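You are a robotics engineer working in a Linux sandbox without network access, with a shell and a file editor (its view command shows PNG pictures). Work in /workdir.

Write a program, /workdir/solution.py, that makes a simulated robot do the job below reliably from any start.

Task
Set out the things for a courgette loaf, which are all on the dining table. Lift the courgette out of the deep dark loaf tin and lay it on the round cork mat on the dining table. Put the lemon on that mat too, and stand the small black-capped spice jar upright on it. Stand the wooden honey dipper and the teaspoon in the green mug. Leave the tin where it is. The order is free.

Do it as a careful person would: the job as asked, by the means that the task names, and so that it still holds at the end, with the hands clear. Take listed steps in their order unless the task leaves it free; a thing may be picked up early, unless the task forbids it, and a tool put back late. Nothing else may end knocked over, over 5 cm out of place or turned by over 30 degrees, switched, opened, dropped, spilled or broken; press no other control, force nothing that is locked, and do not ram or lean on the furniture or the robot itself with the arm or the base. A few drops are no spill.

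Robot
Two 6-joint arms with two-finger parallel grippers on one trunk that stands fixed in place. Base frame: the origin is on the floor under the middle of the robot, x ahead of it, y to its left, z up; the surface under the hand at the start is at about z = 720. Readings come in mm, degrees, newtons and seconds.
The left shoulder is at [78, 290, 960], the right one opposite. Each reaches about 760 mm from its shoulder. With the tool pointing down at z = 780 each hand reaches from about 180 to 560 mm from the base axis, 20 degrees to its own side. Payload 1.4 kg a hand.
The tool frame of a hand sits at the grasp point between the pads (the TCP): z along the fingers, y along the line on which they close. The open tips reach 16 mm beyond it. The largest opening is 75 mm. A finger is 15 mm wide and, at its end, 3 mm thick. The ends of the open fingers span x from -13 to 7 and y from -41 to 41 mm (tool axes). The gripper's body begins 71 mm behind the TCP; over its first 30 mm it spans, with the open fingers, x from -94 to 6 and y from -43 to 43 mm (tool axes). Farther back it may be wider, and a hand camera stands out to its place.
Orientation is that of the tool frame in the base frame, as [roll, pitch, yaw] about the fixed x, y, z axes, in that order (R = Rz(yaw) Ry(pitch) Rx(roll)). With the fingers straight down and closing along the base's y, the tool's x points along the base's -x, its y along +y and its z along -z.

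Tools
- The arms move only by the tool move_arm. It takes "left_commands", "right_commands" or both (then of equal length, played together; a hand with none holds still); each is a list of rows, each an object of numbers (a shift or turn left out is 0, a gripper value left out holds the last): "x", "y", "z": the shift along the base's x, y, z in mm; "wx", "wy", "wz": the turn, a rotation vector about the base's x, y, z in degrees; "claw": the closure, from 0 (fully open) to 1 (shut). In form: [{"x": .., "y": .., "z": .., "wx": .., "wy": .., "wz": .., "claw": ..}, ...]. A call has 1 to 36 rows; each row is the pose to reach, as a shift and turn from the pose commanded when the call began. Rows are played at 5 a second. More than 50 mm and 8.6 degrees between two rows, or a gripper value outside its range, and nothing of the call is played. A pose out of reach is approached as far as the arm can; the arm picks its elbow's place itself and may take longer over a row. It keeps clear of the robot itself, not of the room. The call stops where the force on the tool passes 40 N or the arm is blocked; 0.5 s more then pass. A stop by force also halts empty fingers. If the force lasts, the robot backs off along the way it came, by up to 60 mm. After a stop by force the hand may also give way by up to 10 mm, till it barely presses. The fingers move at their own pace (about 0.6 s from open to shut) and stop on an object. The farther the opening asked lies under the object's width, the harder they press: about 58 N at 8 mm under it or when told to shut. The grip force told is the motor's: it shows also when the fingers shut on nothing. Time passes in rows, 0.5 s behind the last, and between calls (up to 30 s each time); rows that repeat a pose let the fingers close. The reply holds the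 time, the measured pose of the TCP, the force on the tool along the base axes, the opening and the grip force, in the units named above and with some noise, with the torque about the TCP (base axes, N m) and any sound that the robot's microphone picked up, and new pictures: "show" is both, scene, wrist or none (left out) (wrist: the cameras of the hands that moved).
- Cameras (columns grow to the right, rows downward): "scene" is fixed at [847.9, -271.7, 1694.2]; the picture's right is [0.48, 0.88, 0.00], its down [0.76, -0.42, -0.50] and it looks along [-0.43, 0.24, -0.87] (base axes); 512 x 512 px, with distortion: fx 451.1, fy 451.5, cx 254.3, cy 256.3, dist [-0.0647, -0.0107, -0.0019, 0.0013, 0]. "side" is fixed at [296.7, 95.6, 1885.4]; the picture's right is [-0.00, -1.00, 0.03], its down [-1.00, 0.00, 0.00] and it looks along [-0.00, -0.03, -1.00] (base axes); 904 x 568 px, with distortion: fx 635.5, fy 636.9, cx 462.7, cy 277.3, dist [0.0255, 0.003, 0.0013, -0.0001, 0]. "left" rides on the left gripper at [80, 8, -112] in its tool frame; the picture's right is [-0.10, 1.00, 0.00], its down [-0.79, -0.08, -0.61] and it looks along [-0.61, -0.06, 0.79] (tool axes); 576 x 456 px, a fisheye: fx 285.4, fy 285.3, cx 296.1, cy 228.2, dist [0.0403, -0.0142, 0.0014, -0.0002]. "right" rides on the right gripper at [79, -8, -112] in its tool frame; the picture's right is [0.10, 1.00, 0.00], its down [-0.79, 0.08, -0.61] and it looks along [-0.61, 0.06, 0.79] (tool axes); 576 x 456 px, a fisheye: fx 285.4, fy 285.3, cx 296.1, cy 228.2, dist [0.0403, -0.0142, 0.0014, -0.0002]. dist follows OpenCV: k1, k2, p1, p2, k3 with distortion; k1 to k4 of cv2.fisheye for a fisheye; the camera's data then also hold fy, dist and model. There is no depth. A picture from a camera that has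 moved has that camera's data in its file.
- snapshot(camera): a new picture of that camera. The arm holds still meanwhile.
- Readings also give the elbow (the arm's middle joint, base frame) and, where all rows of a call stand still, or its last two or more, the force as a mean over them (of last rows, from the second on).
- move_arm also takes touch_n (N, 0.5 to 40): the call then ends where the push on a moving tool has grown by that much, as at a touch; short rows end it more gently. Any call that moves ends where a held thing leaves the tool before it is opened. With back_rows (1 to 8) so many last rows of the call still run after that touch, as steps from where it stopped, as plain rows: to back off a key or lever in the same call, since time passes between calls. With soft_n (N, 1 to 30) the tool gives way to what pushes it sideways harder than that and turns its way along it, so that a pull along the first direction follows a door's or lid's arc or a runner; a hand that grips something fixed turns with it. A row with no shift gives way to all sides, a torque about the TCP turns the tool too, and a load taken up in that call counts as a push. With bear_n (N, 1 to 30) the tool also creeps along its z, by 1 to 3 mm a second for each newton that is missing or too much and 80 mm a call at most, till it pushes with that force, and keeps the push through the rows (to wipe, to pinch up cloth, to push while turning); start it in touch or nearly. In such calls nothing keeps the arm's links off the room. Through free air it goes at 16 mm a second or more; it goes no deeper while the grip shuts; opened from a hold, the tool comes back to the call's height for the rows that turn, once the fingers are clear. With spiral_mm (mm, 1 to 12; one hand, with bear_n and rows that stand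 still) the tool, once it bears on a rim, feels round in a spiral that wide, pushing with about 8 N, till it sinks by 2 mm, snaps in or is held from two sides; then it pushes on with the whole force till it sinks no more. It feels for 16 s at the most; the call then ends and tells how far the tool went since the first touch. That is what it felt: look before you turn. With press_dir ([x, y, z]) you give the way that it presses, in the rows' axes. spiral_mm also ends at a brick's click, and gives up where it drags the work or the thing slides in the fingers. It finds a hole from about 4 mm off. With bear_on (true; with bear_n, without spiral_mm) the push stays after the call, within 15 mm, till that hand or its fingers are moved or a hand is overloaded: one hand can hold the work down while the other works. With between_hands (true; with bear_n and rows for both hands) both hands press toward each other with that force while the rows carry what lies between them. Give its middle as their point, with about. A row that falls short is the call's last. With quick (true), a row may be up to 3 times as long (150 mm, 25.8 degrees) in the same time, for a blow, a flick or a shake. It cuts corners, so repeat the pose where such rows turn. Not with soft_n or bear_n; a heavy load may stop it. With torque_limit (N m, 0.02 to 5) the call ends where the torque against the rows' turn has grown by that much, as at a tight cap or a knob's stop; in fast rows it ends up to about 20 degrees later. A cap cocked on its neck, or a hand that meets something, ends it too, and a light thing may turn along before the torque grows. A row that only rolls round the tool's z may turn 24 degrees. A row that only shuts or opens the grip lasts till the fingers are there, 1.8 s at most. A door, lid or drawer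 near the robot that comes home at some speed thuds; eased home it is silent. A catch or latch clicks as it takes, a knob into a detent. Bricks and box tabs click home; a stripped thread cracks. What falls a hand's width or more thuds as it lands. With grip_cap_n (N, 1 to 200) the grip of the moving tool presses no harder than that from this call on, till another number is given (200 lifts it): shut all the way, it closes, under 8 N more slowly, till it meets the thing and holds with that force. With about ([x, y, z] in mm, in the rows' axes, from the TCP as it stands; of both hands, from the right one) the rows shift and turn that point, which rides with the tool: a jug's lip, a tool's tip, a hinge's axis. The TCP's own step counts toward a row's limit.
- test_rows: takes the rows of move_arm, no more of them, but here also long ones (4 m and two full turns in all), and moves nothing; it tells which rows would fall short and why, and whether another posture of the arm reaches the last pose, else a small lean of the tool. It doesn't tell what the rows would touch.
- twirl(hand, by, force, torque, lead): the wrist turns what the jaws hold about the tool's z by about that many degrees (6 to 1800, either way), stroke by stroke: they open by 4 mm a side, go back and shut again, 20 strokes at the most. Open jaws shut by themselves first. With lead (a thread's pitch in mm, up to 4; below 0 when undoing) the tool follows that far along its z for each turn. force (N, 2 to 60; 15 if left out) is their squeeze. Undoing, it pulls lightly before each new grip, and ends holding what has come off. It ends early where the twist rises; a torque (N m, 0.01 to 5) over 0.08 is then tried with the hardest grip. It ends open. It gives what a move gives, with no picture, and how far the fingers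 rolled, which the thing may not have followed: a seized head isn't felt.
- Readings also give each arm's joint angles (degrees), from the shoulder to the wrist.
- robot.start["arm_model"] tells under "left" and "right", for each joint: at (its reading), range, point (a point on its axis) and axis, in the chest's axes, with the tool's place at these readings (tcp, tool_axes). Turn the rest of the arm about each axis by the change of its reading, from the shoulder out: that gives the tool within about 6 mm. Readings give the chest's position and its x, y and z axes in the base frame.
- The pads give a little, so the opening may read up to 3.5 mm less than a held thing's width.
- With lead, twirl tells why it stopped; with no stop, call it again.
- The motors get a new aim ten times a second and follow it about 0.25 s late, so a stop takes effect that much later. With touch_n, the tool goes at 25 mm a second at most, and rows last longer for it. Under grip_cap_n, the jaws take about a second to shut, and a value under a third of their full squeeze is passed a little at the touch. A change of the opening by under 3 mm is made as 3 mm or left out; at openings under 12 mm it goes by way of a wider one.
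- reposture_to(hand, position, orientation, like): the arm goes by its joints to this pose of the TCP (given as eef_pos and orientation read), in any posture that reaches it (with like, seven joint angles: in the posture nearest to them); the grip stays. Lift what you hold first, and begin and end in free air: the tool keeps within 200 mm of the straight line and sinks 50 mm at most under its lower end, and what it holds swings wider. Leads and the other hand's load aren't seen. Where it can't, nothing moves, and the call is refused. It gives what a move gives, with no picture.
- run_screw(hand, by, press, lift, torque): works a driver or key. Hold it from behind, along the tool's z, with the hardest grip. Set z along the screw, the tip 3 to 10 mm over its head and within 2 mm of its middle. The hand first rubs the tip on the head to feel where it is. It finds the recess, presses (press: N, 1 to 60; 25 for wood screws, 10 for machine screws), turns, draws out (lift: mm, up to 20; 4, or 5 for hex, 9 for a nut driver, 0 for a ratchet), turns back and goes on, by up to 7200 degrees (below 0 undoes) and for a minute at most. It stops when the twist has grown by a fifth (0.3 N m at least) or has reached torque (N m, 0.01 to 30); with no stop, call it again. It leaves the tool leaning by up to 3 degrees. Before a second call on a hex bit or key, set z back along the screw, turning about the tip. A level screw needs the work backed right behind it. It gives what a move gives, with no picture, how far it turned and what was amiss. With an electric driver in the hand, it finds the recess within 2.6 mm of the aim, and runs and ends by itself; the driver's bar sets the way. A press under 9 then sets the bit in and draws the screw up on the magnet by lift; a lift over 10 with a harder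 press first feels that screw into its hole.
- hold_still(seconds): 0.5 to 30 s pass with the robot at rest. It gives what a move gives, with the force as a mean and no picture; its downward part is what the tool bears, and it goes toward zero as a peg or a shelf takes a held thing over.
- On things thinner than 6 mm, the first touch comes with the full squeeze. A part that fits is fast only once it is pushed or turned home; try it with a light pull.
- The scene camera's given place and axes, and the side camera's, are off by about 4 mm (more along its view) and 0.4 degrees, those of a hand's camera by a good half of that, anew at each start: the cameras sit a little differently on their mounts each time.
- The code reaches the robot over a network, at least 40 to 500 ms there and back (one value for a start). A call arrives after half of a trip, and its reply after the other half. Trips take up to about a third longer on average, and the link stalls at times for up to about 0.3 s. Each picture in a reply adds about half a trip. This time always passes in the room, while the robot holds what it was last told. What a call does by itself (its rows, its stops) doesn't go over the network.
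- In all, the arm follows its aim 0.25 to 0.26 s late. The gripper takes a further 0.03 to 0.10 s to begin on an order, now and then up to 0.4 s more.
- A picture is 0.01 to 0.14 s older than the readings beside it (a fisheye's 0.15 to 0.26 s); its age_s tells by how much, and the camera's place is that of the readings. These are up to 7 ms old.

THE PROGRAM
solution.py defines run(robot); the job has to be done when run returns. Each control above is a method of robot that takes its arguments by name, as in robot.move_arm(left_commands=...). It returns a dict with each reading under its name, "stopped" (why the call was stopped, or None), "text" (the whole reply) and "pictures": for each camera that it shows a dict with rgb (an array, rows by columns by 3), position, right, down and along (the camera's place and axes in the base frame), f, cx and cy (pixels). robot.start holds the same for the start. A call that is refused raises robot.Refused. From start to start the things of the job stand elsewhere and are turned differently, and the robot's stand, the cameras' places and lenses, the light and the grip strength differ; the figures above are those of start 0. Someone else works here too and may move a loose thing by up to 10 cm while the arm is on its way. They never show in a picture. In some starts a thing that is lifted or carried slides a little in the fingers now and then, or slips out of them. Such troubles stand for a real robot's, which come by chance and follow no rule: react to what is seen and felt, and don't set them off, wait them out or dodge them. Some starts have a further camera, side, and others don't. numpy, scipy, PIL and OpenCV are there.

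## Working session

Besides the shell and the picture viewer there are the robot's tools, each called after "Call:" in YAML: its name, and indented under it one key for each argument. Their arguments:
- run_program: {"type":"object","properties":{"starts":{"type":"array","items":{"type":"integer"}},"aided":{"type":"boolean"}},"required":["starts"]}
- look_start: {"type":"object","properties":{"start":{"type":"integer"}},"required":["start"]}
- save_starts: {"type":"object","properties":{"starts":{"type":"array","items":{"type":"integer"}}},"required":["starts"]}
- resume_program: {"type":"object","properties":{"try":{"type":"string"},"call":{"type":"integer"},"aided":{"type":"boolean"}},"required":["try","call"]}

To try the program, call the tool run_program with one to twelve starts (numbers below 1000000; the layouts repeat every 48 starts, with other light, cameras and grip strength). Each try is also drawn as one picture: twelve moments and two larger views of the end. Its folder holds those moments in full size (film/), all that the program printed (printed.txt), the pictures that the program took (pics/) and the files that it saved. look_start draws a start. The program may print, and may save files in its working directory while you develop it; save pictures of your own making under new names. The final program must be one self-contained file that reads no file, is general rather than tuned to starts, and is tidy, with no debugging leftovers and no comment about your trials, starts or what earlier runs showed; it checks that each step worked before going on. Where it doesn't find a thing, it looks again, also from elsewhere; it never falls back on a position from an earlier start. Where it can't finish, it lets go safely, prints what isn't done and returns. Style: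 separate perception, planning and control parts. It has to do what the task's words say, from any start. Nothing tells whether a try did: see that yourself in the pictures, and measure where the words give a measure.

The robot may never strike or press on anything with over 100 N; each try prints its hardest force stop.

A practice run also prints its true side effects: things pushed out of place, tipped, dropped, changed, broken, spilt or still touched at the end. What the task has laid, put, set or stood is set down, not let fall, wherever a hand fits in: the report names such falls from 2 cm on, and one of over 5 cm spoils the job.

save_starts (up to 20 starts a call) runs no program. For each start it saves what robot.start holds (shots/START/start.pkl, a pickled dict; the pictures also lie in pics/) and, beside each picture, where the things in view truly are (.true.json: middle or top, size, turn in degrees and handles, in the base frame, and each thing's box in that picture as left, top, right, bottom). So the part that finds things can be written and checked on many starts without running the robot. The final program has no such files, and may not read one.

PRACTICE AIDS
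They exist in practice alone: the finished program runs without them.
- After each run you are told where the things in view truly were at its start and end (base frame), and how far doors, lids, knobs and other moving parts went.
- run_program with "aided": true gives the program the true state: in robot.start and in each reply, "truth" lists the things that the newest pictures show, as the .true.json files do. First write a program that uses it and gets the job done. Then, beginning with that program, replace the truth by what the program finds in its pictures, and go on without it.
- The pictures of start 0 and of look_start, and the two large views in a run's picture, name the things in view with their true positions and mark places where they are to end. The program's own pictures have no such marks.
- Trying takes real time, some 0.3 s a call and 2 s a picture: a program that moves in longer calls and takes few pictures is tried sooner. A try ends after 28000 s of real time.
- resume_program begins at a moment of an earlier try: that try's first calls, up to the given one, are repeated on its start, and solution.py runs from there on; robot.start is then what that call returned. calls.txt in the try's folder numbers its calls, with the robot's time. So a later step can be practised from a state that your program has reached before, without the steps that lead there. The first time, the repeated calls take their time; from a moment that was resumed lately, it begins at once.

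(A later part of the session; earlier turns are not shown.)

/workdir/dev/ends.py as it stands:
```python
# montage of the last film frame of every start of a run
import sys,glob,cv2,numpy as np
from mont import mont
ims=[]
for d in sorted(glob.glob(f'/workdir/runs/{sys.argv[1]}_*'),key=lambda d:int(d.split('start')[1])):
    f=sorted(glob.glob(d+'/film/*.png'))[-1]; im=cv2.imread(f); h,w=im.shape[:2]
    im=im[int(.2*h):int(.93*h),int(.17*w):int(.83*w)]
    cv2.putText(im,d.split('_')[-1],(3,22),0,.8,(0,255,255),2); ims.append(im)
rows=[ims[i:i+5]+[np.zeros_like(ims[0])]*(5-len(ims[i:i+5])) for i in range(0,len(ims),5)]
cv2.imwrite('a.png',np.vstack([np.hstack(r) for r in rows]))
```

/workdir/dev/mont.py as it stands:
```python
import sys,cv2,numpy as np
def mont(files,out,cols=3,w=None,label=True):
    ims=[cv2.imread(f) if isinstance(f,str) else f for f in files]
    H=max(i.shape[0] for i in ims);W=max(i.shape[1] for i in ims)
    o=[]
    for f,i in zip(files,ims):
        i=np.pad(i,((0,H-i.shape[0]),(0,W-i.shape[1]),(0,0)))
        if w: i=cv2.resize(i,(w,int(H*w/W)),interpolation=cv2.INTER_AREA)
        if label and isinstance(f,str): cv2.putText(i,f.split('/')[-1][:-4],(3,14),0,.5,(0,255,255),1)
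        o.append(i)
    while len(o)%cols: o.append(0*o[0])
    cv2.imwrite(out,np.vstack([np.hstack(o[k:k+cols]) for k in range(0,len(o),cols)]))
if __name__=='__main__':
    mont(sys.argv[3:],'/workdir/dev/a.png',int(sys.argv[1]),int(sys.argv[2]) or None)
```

View /workdir/runs/029_start2034/film.png

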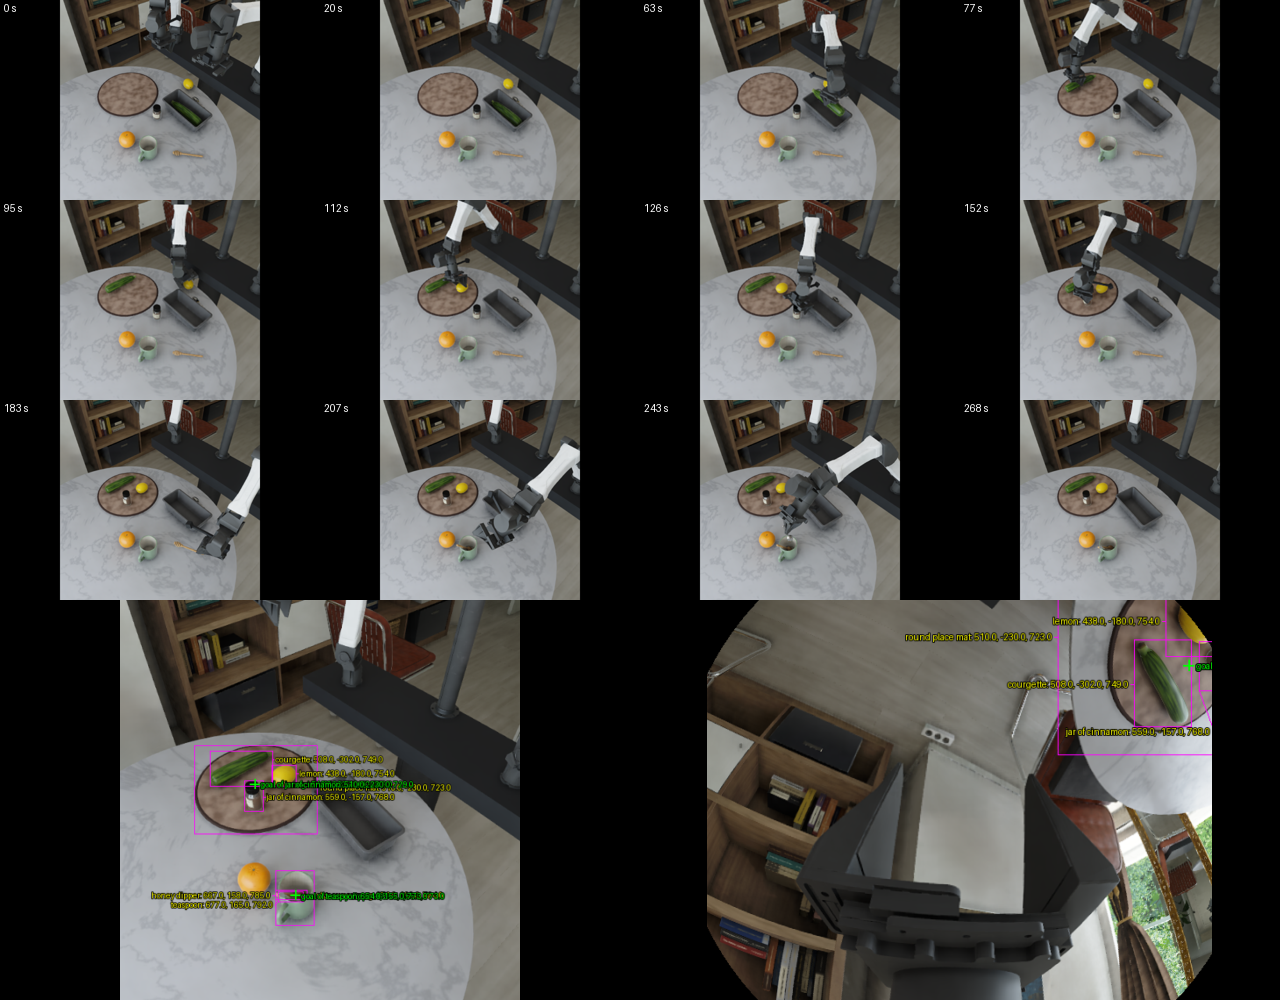

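```bash
cd /workdir/dev; python3 ends.py 029; cat ../runs/029_start2034/printed.txt; ls ../runs/029_start2034/pics | grep png | tr '\n' ' '; cat ../runs/029_start2034/calls.txt | tr '\n' ';'
```

```text
000_left.png 000_right.png 000_scene.png 000_side.png 004_scene.png 006_left.png 009_left.png 011_left.png 015_right.png 018_right.png 020_right.png 023_right.png 025_right.png 029_right.png 034_right.png 035_scene.png 038_right.png 039_scene.png 051_right.png 052_scene.png 055_right.png 058_right.png 061_right.png 065_right.png 066_scene.png 068_right.png 069_scene.png 081_right.png 082_scene.png 084_right.png 089_right.png 094_right.png 097_right.png 098_scene.png 100_right.png 101_scene.png 112_right.png 113_scene.png 117_left.png 121_left.png 123_left.png 129_left.png 130_scene.png 132_left.png 133_scene.png 136_left.png 137_scene.png 144_left.png 145_scene.png 147_left.png 152_left.png 154_left.png 161_left.png 162_scene.png 164_left.png 165_scene.png 169_left.png 170_scene.png 176_left.png 177_scene.png 179_scene.png 1 3.3 s move_arm;2 6.9 s move_arm;3 7.0 s snapshot;4 10.5 s move_arm;5 10.6 s snapshot;6 13.5 s move_arm;7 13.6 s snapshot;8 16.3 s move_arm;9 16.3 s snapshot;10 20.2 s move_arm;11 23.8 s move_arm;12 23.8 s snapshot;13 26.7 s move_arm;14 26.8 s snapshot;15 29.5 s move_arm;16 29.6 s snapshot;17 49.6 s move_arm;18 49.7 s snapshot;19 52.1 s move_arm;20 52.2 s snapshot;21 54.2 s move_arm;22 55.4 s move_arm;23 55.4 s snapshot;24 59.8 s move_arm;25 63.0 s move_arm;26 64.2 s move_arm;27 64.3 s snapshot;28 64.7 s snapshot;29 70.0 s move_arm;30 70.1 s snapshot;31 70.5 s snapshot;32 72.8 s move_arm;33 74.0 s move_arm;34 75.2 s move_arm;35 76.5 s move_arm;36 77.8 s move_arm;37 79.0 s move_arm;38 79.8 s move_arm;39 80.9 s move_arm;40 83.3 s move_arm;41 83.4 s snapshot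;42 83.8 s snapshot;43 89.1 s move_arm;44 89.1 s snapshot;45 91.8 s move_arm;46 92.9 s move_arm;47 93.0 s snapshot;48 95.2 s move_arm;49 95.2 s snapshot;50 99.0 s move_arm;51 101.1 s move_arm;52 101.2 s snapshot;53 101.5 s snapshot;54 105.6 s move_arm;55 105.7 s snapshot;56 106.0 s snapshot;57 108.0 s move_arm;58 109.2 s move_arm;59 110.5 s move_arm;60 111.7 s move_arm;61 112.9 s move_arm;62 114.0 s move_arm;63 114.8 s move_arm;64 116.4 s move_arm;65 118.8 s move_arm;66 118.8 s snapshot;67 119.1 s snapshot;68 122.8 s move_arm;69 122.9 s snapshot;70 125.6 s move_arm;71 127.0 s move_arm;72 128.2 s move_arm;73 128.2 s snapshot;74 130.6 s move_arm;75 131.8 s move_arm;76 133.1 s move_arm;77 133.2 s snapshot;78 137.9 s move_arm;79 139.9 s move_arm;80 139.9 s snapshot;81 140.2 s snapshot;82 143.2 s move_arm;83 143.3 s snapshot;84 143.6 s snapshot;85 145.9 s move_arm;86 147.1 s move_arm;87 148.6 s move_arm;88 149.8 s move_arm;89 151.1 s move_arm;90 152.3 s move_arm;91 153.1 s move_arm;92 154.2 s move_arm;93 156.6 s move_arm;94 156.7 s snapshot;95 157.0 s snapshot;96 161.8 s move_arm;97 166.0 s move_arm;98 166.0 s snapshot;99 168.0 s move_arm;100 169.4 s move_arm;101 170.6 s move_arm;102 170.6 s snapshot;103 172.8 s move_arm;104 172.8 s snapshot;105 175.0 s move_arm;106 179.7 s move_arm;107 181.9 s move_arm;108 183.1 s move_arm;109 183.1 s snapshot;110 183.5 s snapshot;111 189.7 s move_arm;112 189.7 s snapshot;113 190.1 s snapshot;114 192.1 s move_arm;115 194.5 s move_arm;116 194.6 s snapshot;117 194.8 s snapshot;118 197.4 s move_arm;119 198.2 s move_arm;120 199.3 s move_arm;121 202.3 s move_arm;122 206.3 s move_arm;123 206.4 s snapshot;124 206.9 s snapshot;125 212.5 s move_arm;126 212.6 s snapshot;127 215.3 s move_arm;128 216.7 s move_arm;129 218.0 s move_arm;130 218.1 s snapshot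;131 220.6 s move_arm;132 220.7 s snapshot;133 222.8 s move_arm;134 227.8 s move_arm;135 229.9 s move_arm;136 233.3 s move_arm;137 234.4 s move_arm;138 234.5 s snapshot;139 234.8 s snapshot;140 242.3 s move_arm;141 242.3 s snapshot;142 242.7 s snapshot;143 246.0 s move_arm;144 247.3 s move_arm;145 249.5 s move_arm;146 249.6 s snapshot;147 249.9 s snapshot;148 253.4 s move_arm;149 254.3 s move_arm;150 255.4 s move_arm;151 258.4 s move_arm;152 262.2 s move_arm;153 262.3 s snapshot;154 262.7 s snapshot;155 268.1 s move_arm;156 268.2 s snapshot;
```

View /workdir/dev/a.png

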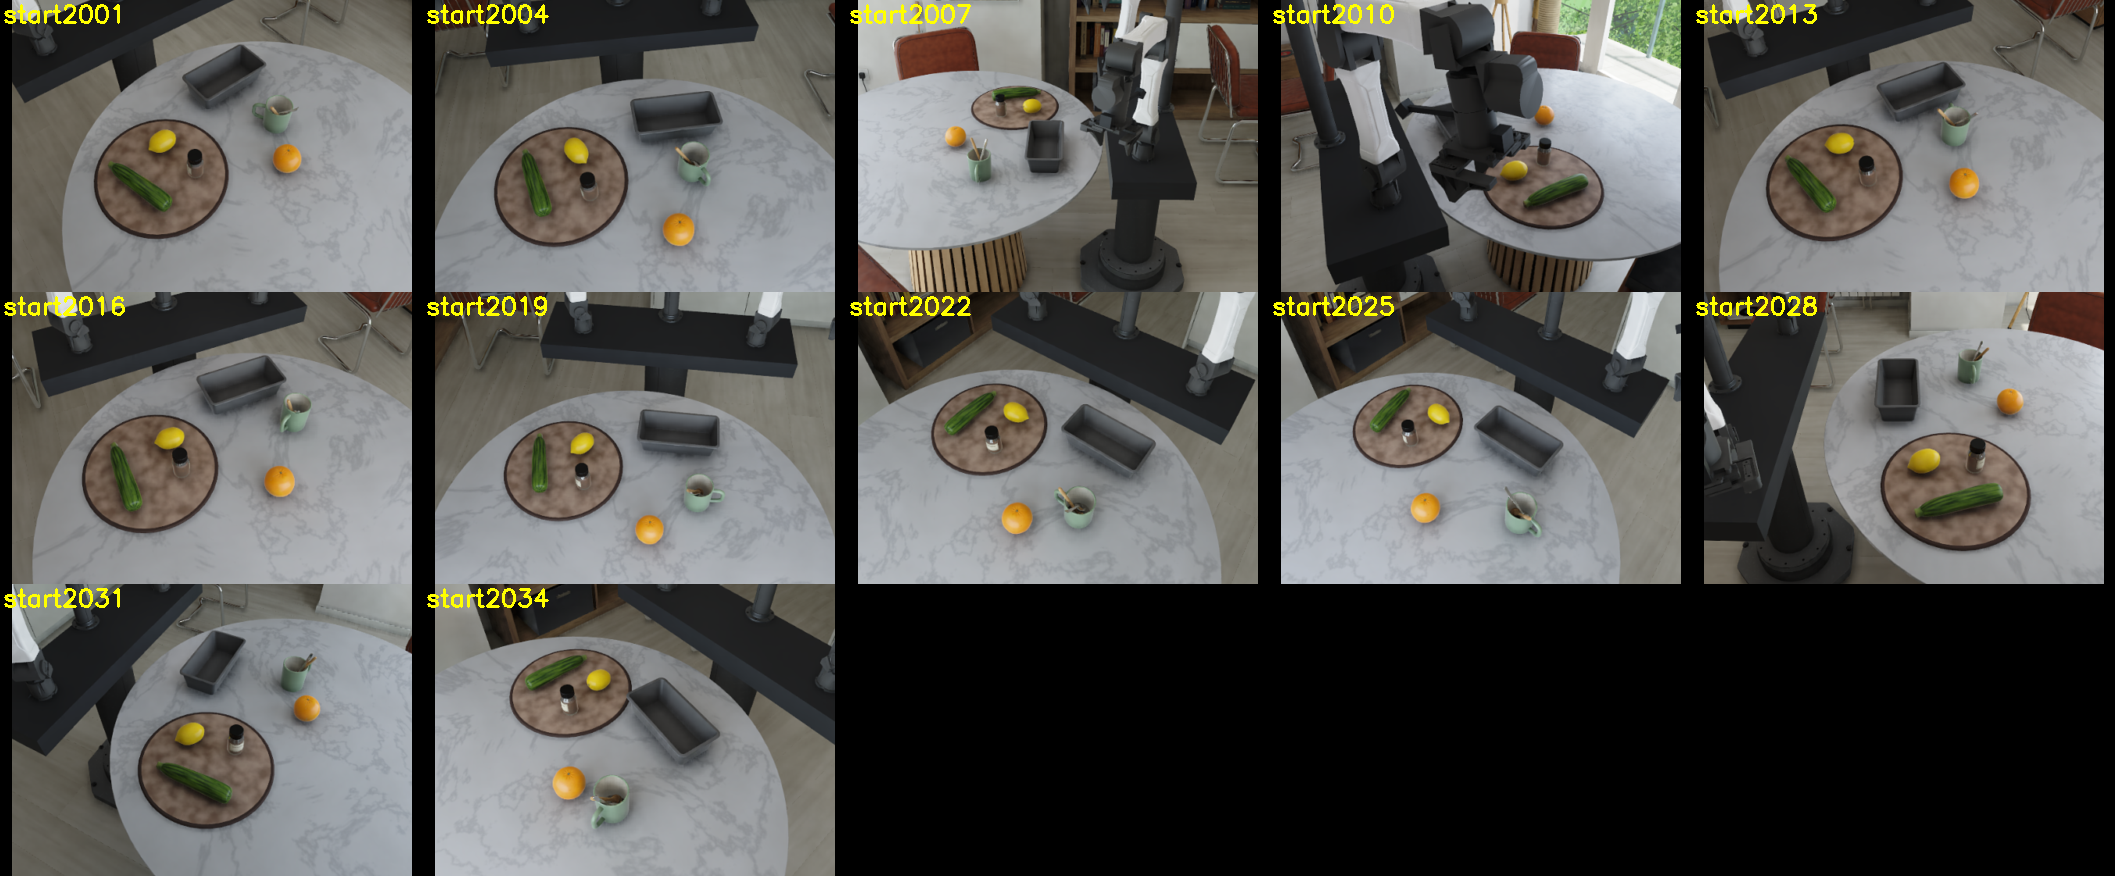

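```bash
cd /workdir/runs/029_start2034/pics; python3 /workdir/dev/mont.py 4 520 144_left.png 145_scene.png 147_left.png 152_left.png 154_left.png 161_left.png 162_scene.png 179_scene.png
```

```text
(no output)
```

View /workdir/dev/a.png

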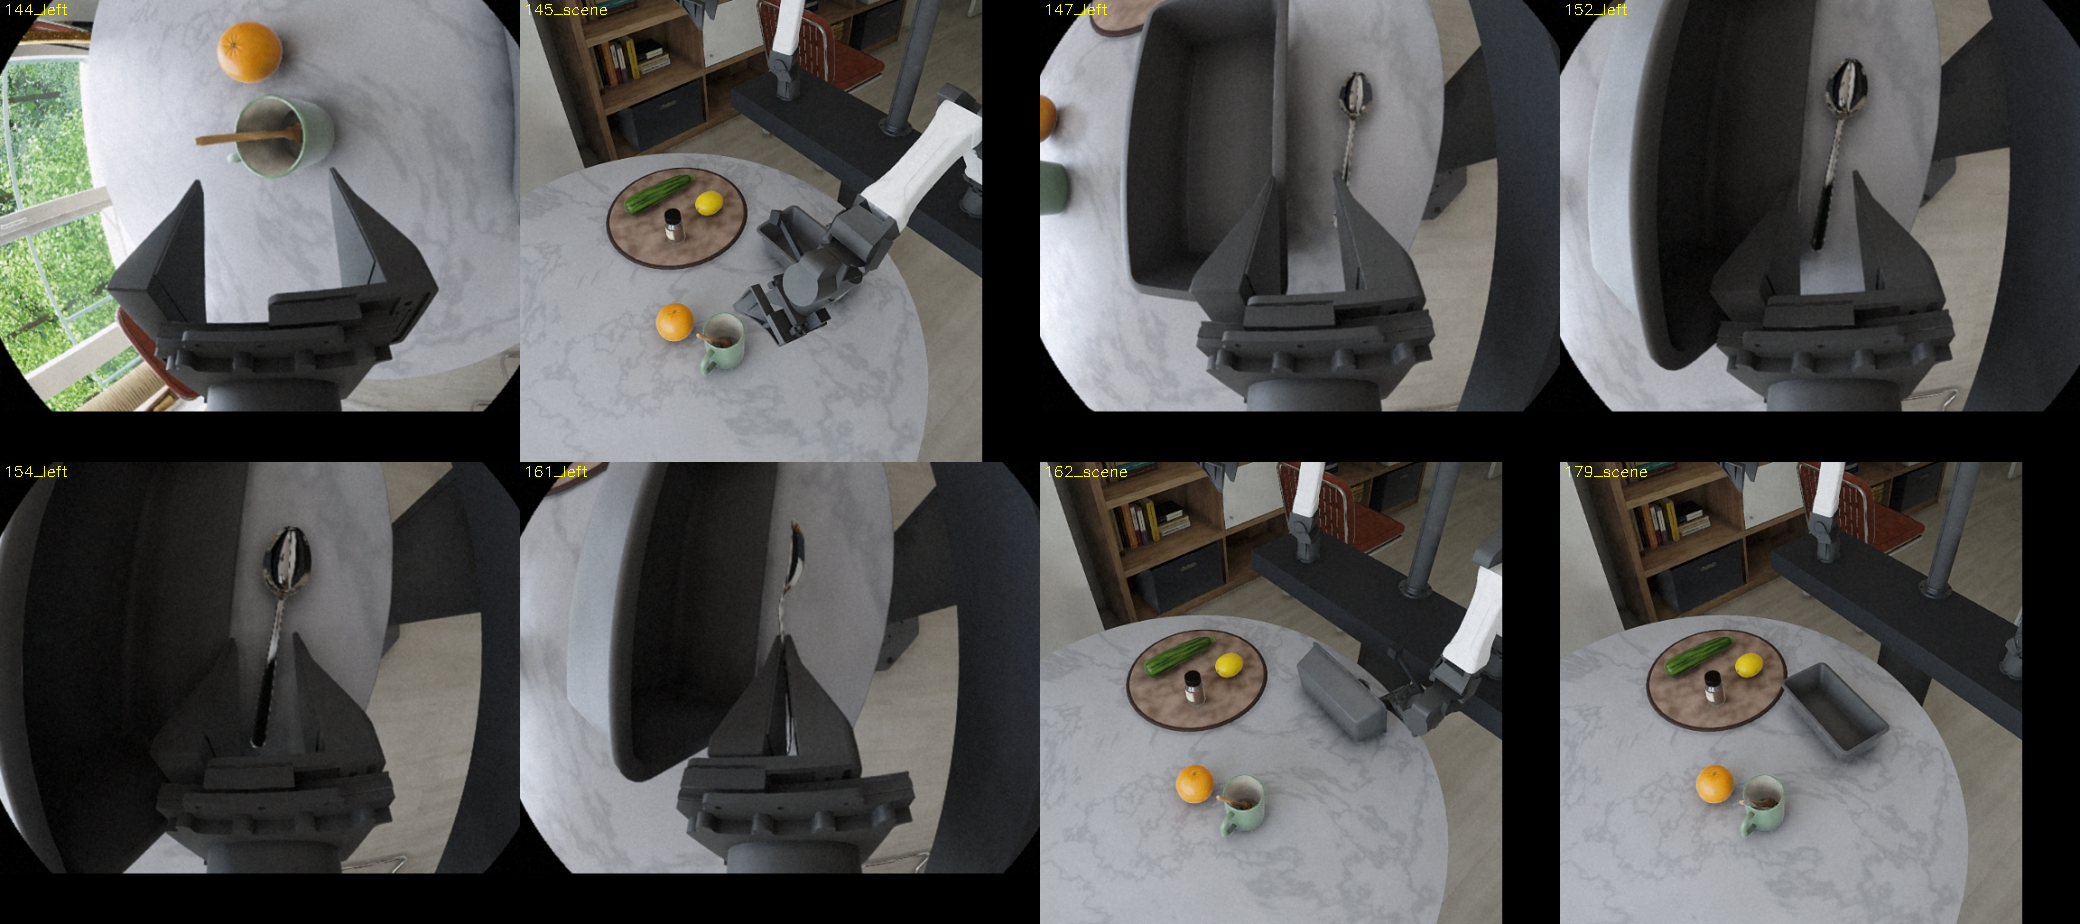

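```bash
cd /workdir/dev; cat parts/p2_planning.py
```

```text
# ----------------------------------------------------------------------------
# Planning
# ----------------------------------------------------------------------------

LEAST_CLEARANCE = 2.5
HOVER = 65.0
# How high a thing is carried, and how far it may slide down in the fingers unnoticed.
LIFT, SLIDE = 45.0, 18.0
PAD_POINT = {"courgette": (-4, 0, 4), "lemon": (-7, 0, -2), "jar": (-8, 0, -4), "dipper": PINCH, "spoon": PINCH}
MAT_SPOTS = {"courgette": (0, -70), "lemon": (-70, 55), "jar": (55, 65)}
CAMERA_PLACE = np.array([79.0, 0.0, -111.5])
CLEAR_SIGHT = 22.0

# For each way of taking a thing, the least, the best and the greatest of: the
# place along the thing, the fingers' lean along it, their swing round it, their
# skew about the vertical, and their opening.
GRASP_RANGES = {
    "courgette": [(-30, -12, 5), (-45, 0, 45), (-25, 0, 25), (-6, 0, 6), (54, 68, 75)],
    "lemon": [(-5, 0, 5), (-60, 0, 60), (-50, 0, 50), (-42, 0, 42), (66, 75, 75)],
    "standing jar": [(-2, 0, 6), (-92, -65, -15), (-180, 0, 180), (0, 0, 0), (60, 75, 75)],
    "jar": [(-14, -8, -2), (-50, 0, 50), (-45, 0, 45), (-15, 0, 15), (58, 70, 75)],
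    "dipper": [(-50, -32, 12), (-45, 0, 50), (-30, 0, 30), (-65, 0, 65), (24, 40, 62)],
    "spoon": [(-42, -28, 20), (-45, 0, 50), (-30, 0, 30), (-65, 0, 65), (20, 36, 62)],
    "press on the head": [(5, 44, 50), (-40, 0, 40), (-35, 0, 35), (-90, 0, 90), (0, 0, 0)],
    "press on the handle": [(-62, -55, -25), (-40, 0, 40), (-35, 0, 35), (-90, 0, 90), (0, 0, 0)],
}
FREE_ANGLE = {"standing jar": 2, "press on the head": 3, "press on the handle": 3}
# Behind this place the spoon's handle lies too flat on the table to be pinched.
SPOON_ARCH = -36.0


class Choices:
    """A record whose fields are single values or equally long arrays."""

    def __getitem__(self, index):
        return type(self)(*(value[index] for value in vars(self).values()))

    def __len__(self):
        return len(self.cost)


@dataclass
class Grasp(Choices):
    """The tool's pose, its pose in the thing's frame once the fingers have shut,
    their opening before, the way up from there, and a cost."""
    tool: Pose
    hold: Pose
    opening: np.ndarray
    lift: np.ndarray
    cost: np.ndarray

    def backed(self, distance):
        return self.tool.shifted(-distance * self.tool.R[..., 2])

    def hover(self, thing):
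        """The pose from which the hand comes down, with its fingertips higher than the thing."""
        tool = self.backed(HOVER)
        return tool.shifted(np.maximum(thing.highest() + 28 - tool.p[..., 2:], 0) * Z)


@dataclass
class Spot(Choices):
    """The frame in which a thing is to end, the way back from there, and a cost."""
    frame: Pose
    entry: np.ndarray
    cost: np.ndarray


def crowding(clearance, wanted=14.0):
    return np.where(clearance < LEAST_CLEARANCE, np.inf, 6 * (np.maximum(wanted - clearance, 0) / wanted) ** 2)


def beam_distance(points):
    return box_distance(np.abs(points - BEAM_CENTRE) - BEAM_HALF) - 2


def trailed(thing, along, shifts):
    """The frames of a utensil that is drawn by a place along it, while its far end trails."""
    lead = thing.centre + along * thing.axis
    behind = lead - thing.ends()[int(along < 0)]
    axes = turn(Z, azimuth(behind + shifts) - azimuth(behind)) @ thing.frame().R
    return Pose(lead + shifts - along * axes[..., 0], axes)


def release_opening(name):
    return {"courgette": 66.0, "lemon": FULL_OPENING, "jar": 66.0}.get(name, 26.0)


def held_opening(name):
    return 2 * float(np.interp(-20, *OUTLINES[name].T))


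class Planner:
    """Chooses grasps, places, viewpoints and paths for one arm among the known things.
    The leeway lets the hand come that much closer to the tin."""

    def __init__(self, linkage, joint_error, scene, other_arm=(), leeway=0.0):
        self.linkage = linkage
        self.joints = linkage.joints
        self.body = body_balls(linkage.side)
        self.joint_error = joint_error
        self.scene = scene
        self.other_arm = other_arm
        self.leeway = leeway
        self.random = np.random.default_rng(scene.looks)

    def joint_room(self, q):
        motors = q - self.joint_error
        return np.nan_to_num(np.minimum(motors - JOINT_LOW, JOINT_HIGH - motors), nan=-30.0)

    def strain(self, q):
        """A cost that grows near the joints' limits and is infinite beyond them."""
        room = self.joint_room(q)
        cost = 3 * (np.maximum(1 - room / [10, 10, 22, 10, 20, 10], 0) ** 2).sum(-1)
        return np.where(room.min(-1) < 0, np.inf, cost)

    def _gap(self, centres, radii, skip=(), floor=True):
        """The least distance of balls from the robot, the things and the table."""
        gap = np.minimum(beam_distance(centres), length(centres[..., :2] - self.linkage.base.p[:2]) - 55)
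        for part in self.other_arm:
            gap = np.minimum(gap, part.distance(centres))
        for name, thing in self.scene.things.items():
            if name not in skip and (floor or name != "mat"):
                near = (length(centres - thing.centre) < thing.size + radii + 50) & (
                    centres[..., 2] < thing.highest() + radii + 50)
                gap[near] = np.minimum(gap[near], thing.distance(centres[near]) + self.leeway * (name == "tin"))
        if floor:
            gap = np.minimum(gap, centres[..., 2] - (TABLE_Z if self.scene.things else MUG_RIM))
        return np.minimum((gap - radii).min(-1), 50)

    def hand_gap(self, q, opening, around=None, held=None):
        """The arm's clearance. The fingers' ends may be at a thing that they are around,
        and then also at the table. The robot itself shuns its beam by its readings."""
        q = np.nan_to_num(q)
        fingers, radii = finger_balls(opening)
        centres = self.linkage.tool(q).place(fingers)
        ends = radii < 4
        body, body_radii = self.linkage.balls(q)
        nominal = NOMINAL[self.linkage.side].tool(q - self.joint_error)
        return np.min([(beam_distance(nominal.place(fingers)) - radii).min(-1),
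                       (beam_distance(nominal.place(self.body[:, :3])) - self.body[:, 3]).min(-1),
                       self._gap(body, body_radii, (held,)),
                       self._gap(centres[..., ~ends, :], radii[~ends], (held,)),
                       self._gap(centres[..., ends, :], radii[ends], (held, around), floor=around is None)], 0)

    def load_gap(self, thing, frames, skip=(), floor=True):
        along, radii = thing.balls()
        return self._gap(frames.place(np.outer(along, X)), radii, (thing.name, *skip), floor)

    # Grasps

    def _settled(self, thing, tool, opening):
        """Moves tools along their fingers so that these touch the table for a thin
        thing and stay above it for a thick one. Also tells how far they went on."""
        centres, radii = finger_balls(opening)
        support = self.scene.support(thing)
        height = (tool.place(centres)[..., 2] - radii).min(-1) - support
        thin = thing.name in UTENSILS and thing.lowest() < support + 6 and abs(thing.axis[2]) < 0.2
        drop = height if thin else np.minimum(height - 5, 0)
        return tool.shifted(tool.R[..., 2] * (drop / np.maximum(-tool.R[..., 2, 2], 0.3))[..., None]), drop

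    def _ways_in(self, thing, grasps):
        return np.array([self.joints(tool) for tool in (*map(grasps.backed, (0, 20, 42)), grasps.hover(thing))])

    def _hands_at(self, thing, samples, flips):
        """The hand's poses that the samples describe, the places of the thing between
        the fingers, and how far the tools went on along these."""
        along, lean, swing, skew, opening = samples.T
        pivot = thing.centre + along[:, None] * thing.axis
        twist = Pose(pivot - apply(turn(Z, skew), pivot), turn(Z, skew))
        frames = twist * thing.frame()
        axes = frames.R @ turn(X, swing) @ turn(Y, -lean) @ np.diag([1.0, -1, -1]) @ turn(Z, 180 * flips)
        tool, drop = self._settled(thing, Pose(pivot - apply(axes, PAD_POINT[thing.name]), axes), opening)
        return Grasp(tool, frames.inverse() * tool, opening, np.zeros_like(pivot), np.zeros(len(pivot))), pivot, drop

    def _grasps_from(self, thing, samples, flips):
        """The grasps that the samples describe, and by how much each is within what is possible."""
        grasps, pivot, drop = self._hands_at(thing, samples, flips)
        tool, opening, skew = grasps.tool, grasps.opening, samples[:, 3]
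        ways = self._ways_in(thing, grasps)
        room = self.joint_room(ways).min((0, 2))
        fingers, radii = finger_balls(opening)
        play = (thing.distance(tool.place(fingers)) - radii).min(-1)
        tips = tool.place(np.stack([np.outer(opening, side * Y / 2) + 16 * Z for side in (-1, 1)], 1))
        reach = 4 - (tips[..., 2].max(-1) - pivot[:, 2]) if thing.name in UTENSILS else 12 + drop
        if thing.name == "spoon":
            reach = np.minimum(reach, 0.6 * ((tips.mean(1) - thing.centre) @ thing.axis - SPOON_ARCH))
        gap = np.full(len(pivot), -20.0)
        near = np.flatnonzero((room > -6) & (reach > -6) & (play > -2))
        gap[near] = self.hand_gap(ways[:, near], opening[near], around=thing.name).min(0)
        if not thing.upright:
            gap = np.minimum(gap, self.load_gap(thing, tool * grasps.hold.inverse(), floor=False)
                             + 8 + 60 / (1 + np.abs(skew)))
        grasps.cost = (self.strain(ways).max(0) + crowding(gap) + crowding(play, 12.0) + np.where(reach < 0, np.inf, 0)
                       + (np.minimum(drop, 0) / 7) ** 2)
        if thing.name in UTENSILS:
            head_hidden = grasps.hold.R[:, 0, 0] < 0
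            grasps.cost += 2 * np.exp(-np.abs(reach) / 2) + 1.5 * head_hidden
        return grasps, np.min([gap - LEAST_CLEARANCE, play - LEAST_CLEARANCE, reach, room], 0)

    def _sampled(self, thing, way, build):
        """The best of random hand poses; where few are possible, the samples close in on these."""
        low, best, high = np.array(GRASP_RANGES[way], float).T
        spread = np.maximum(high - low, 1e-6) * [0.25, 0.3, 0.16, 0.08, 0.25]
        if way in FREE_ANGLE:
            spread[FREE_ANGLE[way]] = 2000
        plain = np.clip(best + self.random.normal(size=(2000, 5)) * spread * [1, 1, 1, 0.3, 1], low, high)
        samples = np.vstack([plain, self.random.uniform(low, high, (3000, 5))])
        flips = self.random.integers(0, 2, len(samples))
        for shrink in (0.1, 0.06, 0.04, 0.03, None):
            grasps, margin = build(thing, samples, flips)
            grasps.cost = grasps.cost + 0.25 * dot((samples - best) / spread, (samples - best) / spread)
            if (margin > 4).sum() > 60 or shrink is None:
                break
            parents = np.argsort(0.2 * np.abs(samples[:, 3]) / spread[3] - np.minimum(margin, 8))[:100].repeat(12)
            jitter = shrink * (high - low) * self.random.normal(size=(len(parents), 5))
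            jitter[::12] = 0
            samples, flips = np.clip(samples[parents] + jitter, low, high), flips[parents]
        order = np.argsort(grasps.cost)[:500]
        return grasps[order[np.isfinite(grasps.cost[order])]]

    def grasps(self, thing):
        way = "standing jar" if thing.upright else thing.name
        return self._with_lifts(thing, self._sampled(thing, way, self._grasps_from))

    def _with_lifts(self, thing, grasps):
        """Adds to each grasp the best way to lift the thing clear."""
        if not len(grasps):
            return grasps
        in_tin = self.scene.in_tin(thing)
        height = TABLE_Z + 84 + SLIDE - thing.lowest() if in_tin else LIFT
        back = -grasps.tool.R[..., 2] / np.maximum(-grasps.tool.R[..., 2, 2], 0.6)[..., None]
        lifts = height * np.array([np.broadcast_to(way, back.shape) for way in (Z, back, Z + 0.7 * X)])
        lifts = lifts[:1] if in_tin else lifts
        costs = np.zeros(lifts.shape[:2])
        for part in (0.5, 1.0):
            tools = grasps.tool.shifted(part * lifts)
            q = self.joints(tools)
            gap = self.hand_gap(q, held_opening(thing.name), thing.name, thing.name)
            if not in_tin:
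                gap = np.minimum(gap, self.load_gap(thing, tools * grasps.hold.inverse(), floor=False) + 6)
            costs = np.maximum(costs, self.strain(q) + crowding(gap))
        costs = 0.5 * costs + 0.3 * np.arange(len(lifts))[:, None]
        grasps = replace(grasps, lift=lifts[costs.argmin(0), np.arange(len(grasps))], cost=grasps.cost + costs.min(0))
        return grasps[np.isfinite(grasps.cost)]

    def _presses_from(self, thing, samples, flips):
        """The like of _grasps_from, for shut fingers that are set on the thing."""
        presses = self._hands_at(thing, samples, flips)[0]
        ways = self._ways_in(thing, presses)
        gap = self.hand_gap(ways, 0.0, thing.name).min(0)
        presses.cost = self.strain(ways).max(0) + crowding(gap)
        return presses, np.minimum(gap - LEAST_CLEARANCE, self.joint_room(ways).min((0, 2)))

    def drag(self, thing):
        """For a utensil that lies too tight to be pinched: shut fingers on it, and in
        place of the lift a shift that draws it into the open. None if there is none."""
        best, lowest = None, np.inf
        for way in ("press on the head", "press on the handle"):
            presses = self._sampled(thing, way, self._presses_from)[:60:3]
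            for shift, cost in zip(*self._slides(thing, presses.hold.p[0, 0])) if len(presses) else ():
                tools = [presses.tool.shifted(part * shift) for part in (0.1, 0.2, 0.4, 0.6, 0.8, 1)]
                q = np.array([self.joints(tool) for tool in (*tools, presses.hover(thing).shifted(shift))])
                costs = cost + presses.cost + (self.strain(q) + crowding(self.hand_gap(q, 0.0, thing.name) + 2)).max(0)
                if costs.min() < lowest:
                    best, lowest = replace(presses[costs.argmin()], lift=shift), costs.min()
        return best

    def _slides(self, thing, along):
        """Shifts by which a utensil may be drawn over the table, and their costs."""
        direction, distance = grid(np.arange(0, 360, 10), np.arange(50, 301, 50))
        shifts = distance[:, None] * heading(direction)
        frames = trailed(thing, along, np.linspace(0, 1, 16)[:, None, None] * shifts)
        xy = frames.p[..., :2]
        margins = np.array([self.load_gap(thing, frames, floor=False), self.scene.edge_room(xy) - 45,
                            length(xy - self.scene.things["mat"].centre[:2]) - MAT_RADIUS - 55])
        free = (margins > np.minimum(margins[:, :1], 0) - 4).all((0, 1))
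        above_handle = frames[-1].place(-30 * X[None]) + 65 * Z
        room = self._gap(above_handle, np.array([25.0]), (thing.name,), floor=False)
        backwards = np.maximum(-np.sign(along) * heading(direction) @ thing.axis, 0)
        return shifts[free], (3 * crowding(room, 50.0) + distance / 150 + 4 * backwards ** 2)[free]

    def regrasp(self, grasp, old, new):
        """The same grasp on a thing that has proved to lie a little elsewhere, or None."""
        change = (azimuth(new.axis) - azimuth(old.axis) + 180) % 360 - 180
        for swing in [0.0] if old.upright else [change] + [0.0] * int(abs(change) < 8):
            pivot = (grasp.tool.p - old.centre) @ old.axis
            tool = Pose(new.centre + pivot * new.axis, turn(Z, swing)) * grasp.tool.shifted(
                -old.centre - pivot * old.axis)
            moved = replace(grasp, tool=self._settled(new, tool, grasp.opening)[0])
            q = np.array([self.joints(moved.backed(back)) for back in (0, 20, 42)])
            if self.joint_room(q).min() > -1 and self.hand_gap(q, grasp.opening, around=new.name).min() > 0.5:
                return moved
        return None

    # Places

    def _spots_on(self, thing, rests, xy, z, cost):
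        """Frames of a thing at rest at level places, in every direction."""
        index, turns = pairs(len(xy), 24 * len(rests))
        models = [rest(thing.name, (0, 0), direction, z).frame() for rest in rests for direction in range(0, 360, 15)]
        frames = Pose(np.array([model.p for model in models]), np.array([model.R for model in models]))[turns]
        frames.p[:, :2] = xy[index]
        cost = cost[index] + crowding(self.load_gap(thing, frames, floor=False) - 8, 40.0)
        return Spot(frames, np.tile(LIFT * Z, (len(index), 1)), cost)

    def spots_on_mat(self, thing):
        middle = self.scene.things["mat"].centre[:2]
        offsets = np.column_stack(grid(np.arange(-120, 121, 24), np.arange(-120, 121, 24)))
        offsets = offsets[length(offsets) < 125]
        spots = self._spots_on(thing, [standing if thing.name == "jar" else lying], middle + offsets, MAT_Z,
                               (length(offsets - MAT_SPOTS[thing.name]) / 60) ** 2)
        spots.cost = spots.cost + crowding(self.scene.mat_room(thing, spots.frame) - 18, 25.0)
        return spots[np.isfinite(spots.cost)]

    def spots_on_table(self, thing):
        """Free places on the bare table, where a thing can be put to be taken anew with ease.
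        A jar that has fallen over is easy to stand up once its cap points to the arm."""
        xy = np.column_stack(grid(np.arange(270, 720, 30), np.arange(-420, 540, 30)))
        reach = length(xy - self.linkage.base.p[:2])
        usable = (self.scene.edge_room(xy) > 55) & (reach < 620)
        rests, easy_reach = ([standing, lying], 520) if thing.name == "jar" else ([lying], 380)
        goal = self.scene.things["mug" if thing.name in UTENSILS else "mat"].centre[:2]
        cost = ((reach - easy_reach) / 90) ** 2 + (length(xy - goal) / 300) ** 2
        spots = self._spots_on(thing, rests, xy[usable], TABLE_Z, cost[usable])
        if thing.name == "jar":
            cap = spots.frame.R[:, :2, 0]
            spots.cost += 14 * length(cap) + 6 * dot(cap, unit((spots.frame.p - self.linkage.base.p)[:, :2]))
        ends = spots.frame.place(np.outer(thing.outline[[0, -1], 0], X))[..., :2]
        off_mat = (length(ends - self.scene.things["mat"].centre[:2]) - MAT_RADIUS).min(-1)
        spots.cost = spots.cost + crowding(np.minimum(self.scene.edge_room(ends).min(-1) - 25, off_mat - 15), 25.0)
        return spots[np.isfinite(spots.cost)]

    def spots_in_mug(self, thing):
        """Frames of a utensil that stands head down in the mug, leaning a little."""
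        mug = self.scene.things["mug"]
        lean, towards, aside, spin, above = grid([3, 10, 17, 22], np.arange(0, 360, 30), [-11, 0, 11],
                                                 np.arange(0, 360, 15), [1, 11])
        axes = turn(Z, towards) @ turn(Y, 90 + lean) @ turn(X, spin)
        middle = np.array([*mug.centre[:2], MUG_FLOOR + 45]) + aside[:, None] * heading(towards + 90)
        tips = middle + axes[..., 0] * ((45 - above) / np.cos(np.radians(lean)))[:, None]
        frames = Pose(tips - thing.outline[-1, 0] * axes[..., 0], axes)
        entry = np.array([*mug.centre[:2], MUG_RIM + 12 + SLIDE]) - tips
        along, radii = thing.balls()
        wall = other = np.full(len(lean), np.inf)
        for part in np.linspace(0, 1, 6):
            way = frames.shifted(part * entry)
            wall = np.minimum(wall, (mug.distance(way.place(np.outer(along, X))) - radii).min(-1))
            other = np.minimum(other, self.load_gap(thing, way, ("mug",), floor=False))
        cost = 0.6 * crowding(wall, 20.0) + (np.maximum(6 - other, 0) / 12) ** 2 + 0.3 * (lean < 5) + above / 12
        return Spot(frames, entry, cost)[np.isfinite(cost)]

    def goal_spots(self, thing):
        return self.spots_in_mug(thing) if thing.name in UTENSILS else self.spots_on_mat(thing)

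    def _place_costs(self, hold, spots, start):
        """Costs, as far as the joints tell, of bringing holds to spots. A utensil
        had best lean away from the hand, and so from the next one."""
        tool = spots.frame * hold
        q = self.joints(tool)
        cost = spots.cost + np.maximum(self.strain(q), self.strain(self.joints(tool.shifted(spots.entry))))
        leaning = dot(spots.frame.R[:, :2, 0], unit(tool.R[:, :2, 2])) * (spots.frame.R[:, 2, 0] < -0.7)
        return cost + 3 * leaning + np.nan_to_num(length((q - start) / [150, 150, 150, 120, 80, 200]))

    def place_cost(self, name, tool, entry):
        """The cost of the arm's closeness to things on its way in and out."""
        shut, spread = held_opening(name), release_opening(name)
        ways = [(tool, spread), (tool.shifted(0.5 * entry), shut), (tool.shifted(entry), shut),
                (tool.shifted(-30 * tool.R[..., 2]), spread), (tool.shifted(-HOVER * tool.R[..., 2]), spread)]
        costs = []
        for way, opening in ways:
            q = self.joints(way)
            costs.append(np.where(np.isinf(self.strain(q)), np.inf, crowding(self.hand_gap(q, opening, name, name))))
        return np.max(costs, 0)

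    def _cheapest(self, name, holds, spots, costs):
        """Checks pairs of a hold and a spot for clearance, from the cheapest on."""
        order = np.argsort(costs)
        order = order[np.isfinite(costs[order])][:4000]
        best, lowest = None, np.inf
        for first in range(0, len(order), 250):
            batch = order[first:first + 250]
            if costs[batch[0]] >= lowest - 0.3:
                break
            total = costs[batch] + self.place_cost(name, spots.frame[batch] * holds[batch], spots.entry[batch])
            if total.min() < lowest:
                best, lowest = batch[total.argmin()], total.min()
        return best, lowest

    def pick_and_place(self, thing, grasps, spots):
        """The best grasp and spot, and their cost; None and infinity if there are none."""
        if not len(grasps) or not len(spots):
            return None, None, np.inf
        count = len(grasps) * len(spots)
        picked, placed = np.divmod(self.random.choice(count, min(count, 90000), replace=False), len(spots))
        holds, spots = grasps.hold[picked], spots[placed]
        costs = grasps.cost[picked] + self._place_costs(holds, spots, self.joints(grasps.tool)[picked])
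        best, cost = self._cheapest(thing.name, holds, spots, costs)
        return (None, None, np.inf) if best is None else (grasps[picked[best]], spots[best], cost)

    def to_goal(self, thing):
        return self.pick_and_place(thing, self.grasps(thing), self.goal_spots(thing))[0]

    def to_better_place(self, thing):
        return self.pick_and_place(thing, self.grasps(thing), self.spots_on_table(thing))[0]

    def place(self, load, q, spots):
        """The best spot for a thing in the hand (given in the tool's frame), or None."""
        if not len(spots):
            return None
        holds = load.frame().inverse()[None][np.zeros(len(spots), int)]
        best, _ = self._cheapest(load.name, holds, spots, self._place_costs(holds, spots, q))
        return None if best is None else spots[best]

    # Ways and viewpoints

    def path(self, start, goal, opening, load=None):
        """Joint angles along a free curve that stays low and short, or None."""
        if np.isnan(goal).any():
            return None
        ends = self.linkage.tool(np.array([start, goal]))
        shifts = np.column_stack(grid([0, 90], [0], [0, 45, 90, 150, 230]))
        handles = [self.joints(ends[k].shifted(shifts)) for k in (0, 1)]
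        handles = np.stack([handle[index] for handle, index in zip(handles, pairs(len(shifts), len(shifts)))], 1)
        handles = handles[np.isfinite(handles).all((1, 2))]
        t = np.linspace(0, 1, 25)
        weights = np.column_stack([(1 - t) ** 3, 3 * t * (1 - t) ** 2, 3 * t * t * (1 - t), t ** 3])
        best, lowest = None, np.inf
        for spread in (16.0, 9.0, 5.0, None):
            knots = np.concatenate([np.broadcast_to(start, (len(handles), 1, 6)), handles,
                                    np.broadcast_to(goal, (len(handles), 1, 6))], 1)
            curves = weights @ knots
            danger, cost = self._path_costs(curves, opening, load)
            cost = cost + 20 * danger
            if np.where(danger > 0, np.inf, cost).min() < lowest:
                index = np.where(danger > 0, np.inf, cost).argmin()
                best, lowest = curves[index], cost[index]
            if lowest < 6 or spread is None:
                break
            handles = handles[np.argsort(cost)[:10]].repeat(15, 0)
            handles = handles + spread * self.random.normal(size=handles.shape)
        return best

    def _path_costs(self, curves, opening, load):
        """How far each curve is from being safe, and its cost. Near its ends a curve
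        may be as close to things as these are."""
        tools = self.linkage.tool(curves)
        gap = self.hand_gap(curves, opening)
        cost = length(np.diff(tools.p, axis=1)).sum(1) / 400 + length(np.diff(curves, axis=1)).sum(1) / 300
        if load is not None:
            frames = tools * load.frame()
            gap = np.min([gap, self.load_gap(load, frames), self.load_gap(load, frames.shifted(-SLIDE * Z))], 0)
            cost += (frames.p[..., 2].max(1) - frames.p[:, [0, -1], 2].max(1)) / 50
            cost += np.maximum(50 - self.scene.edge_room(frames.p[..., :2]), 0).mean(1) / 10
        gone, to_go = (length(tools.p - tools.p[:, [k]]) + 2 * length(curves - curves[:, [k]]) for k in (0, -1))
        wanted, least = (np.minimum(most, np.minimum(gap[:, [0]] + slope * gone, gap[:, [-1]] + slope * to_go))
                         for most, slope in ((32, 0.3), (12, 0.03)))
        room = self.joint_room(curves).min(-1)
        danger = np.maximum(least - 2 - gap, np.minimum(room[:, [0, -1]].min(1, keepdims=True), 0) - 0.1 - room)
        return np.maximum(danger, 0).max(1), cost + 10 * (np.maximum(wanted - gap, 0) / 25).max(1) ** 2

    def way_out(self, q, opening, around):
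        """The pose to which the hand can draw back most safely."""
        tool = self.linkage.tool(q)
        ways = unit(np.outer([1, 1, 0.4, 0], -tool.R[:, 2]) + np.outer([0, 0.4, 1, 1], Z))
        ways = np.vstack([HOVER * ways, 0.5 * HOVER * ways])
        q = self.joints(tool.shifted(np.array([0.3, 0.6, 1.0])[:, None, None] * ways))
        gaps = np.minimum(self.hand_gap(q, opening, around, around), 8).sum(0)
        return tool.shifted(ways[(gaps + np.minimum(self.joint_room(q).min((0, 2)), 0) - 0.3 * np.arange(8)).argmax()])

    def viewpoint(self, start, target, distance, slopes=(0, 15, 30, 45), preferred=None, avoid=()):
        """Joint angles from which the hand's camera sees the target clear of the fingers, or None.
        A line of sight is preferred along the given one, and unlike those to avoid."""
        bearing, slope, roll, far = grid(np.arange(0, 360, 20), slopes, np.arange(0, 360, 30), [0.85, 1.0, 1.3])
        axes = turn(Z, bearing) @ turn(Y, 180 - slope) @ turn(Z, roll)
        sight = axes[..., 2]
        eyes = target - (far * distance)[:, None] * sight
        axes = axes @ turn(Y, CLEAR_SIGHT)
        q = self.joints(Pose(eyes - axes @ CAMERA_PLACE, axes))
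        cost = (self.strain(q) + np.nan_to_num(length((q - start) / 120)) + 4 * np.abs(far - 1)
                + (slope - slopes[0]) / 40 + np.where(behind_beam(eyes, target), np.inf, 0))
        if preferred is not None:
            cost += 4 * (1 - np.abs(sight @ preferred))
        for other in avoid:
            cost += 4 * np.maximum(1 - angle_between(sight, other) / 35, 0)
        order = np.argsort(cost)[:300]
        order = order[np.isfinite(cost[order])]
        line = target - np.linspace(60, distance, 12)[:, None] * sight[order, None]
        blocked = self._gap(line, np.zeros(12), UTENSILS, floor=False) < 12
        cost = cost[order] + crowding(self.hand_gap(q[order], FULL_OPENING) - 15, 25.0) + 5 * blocked
        return q[order[cost.argmin()]] if np.isfinite(cost).any() else None
```

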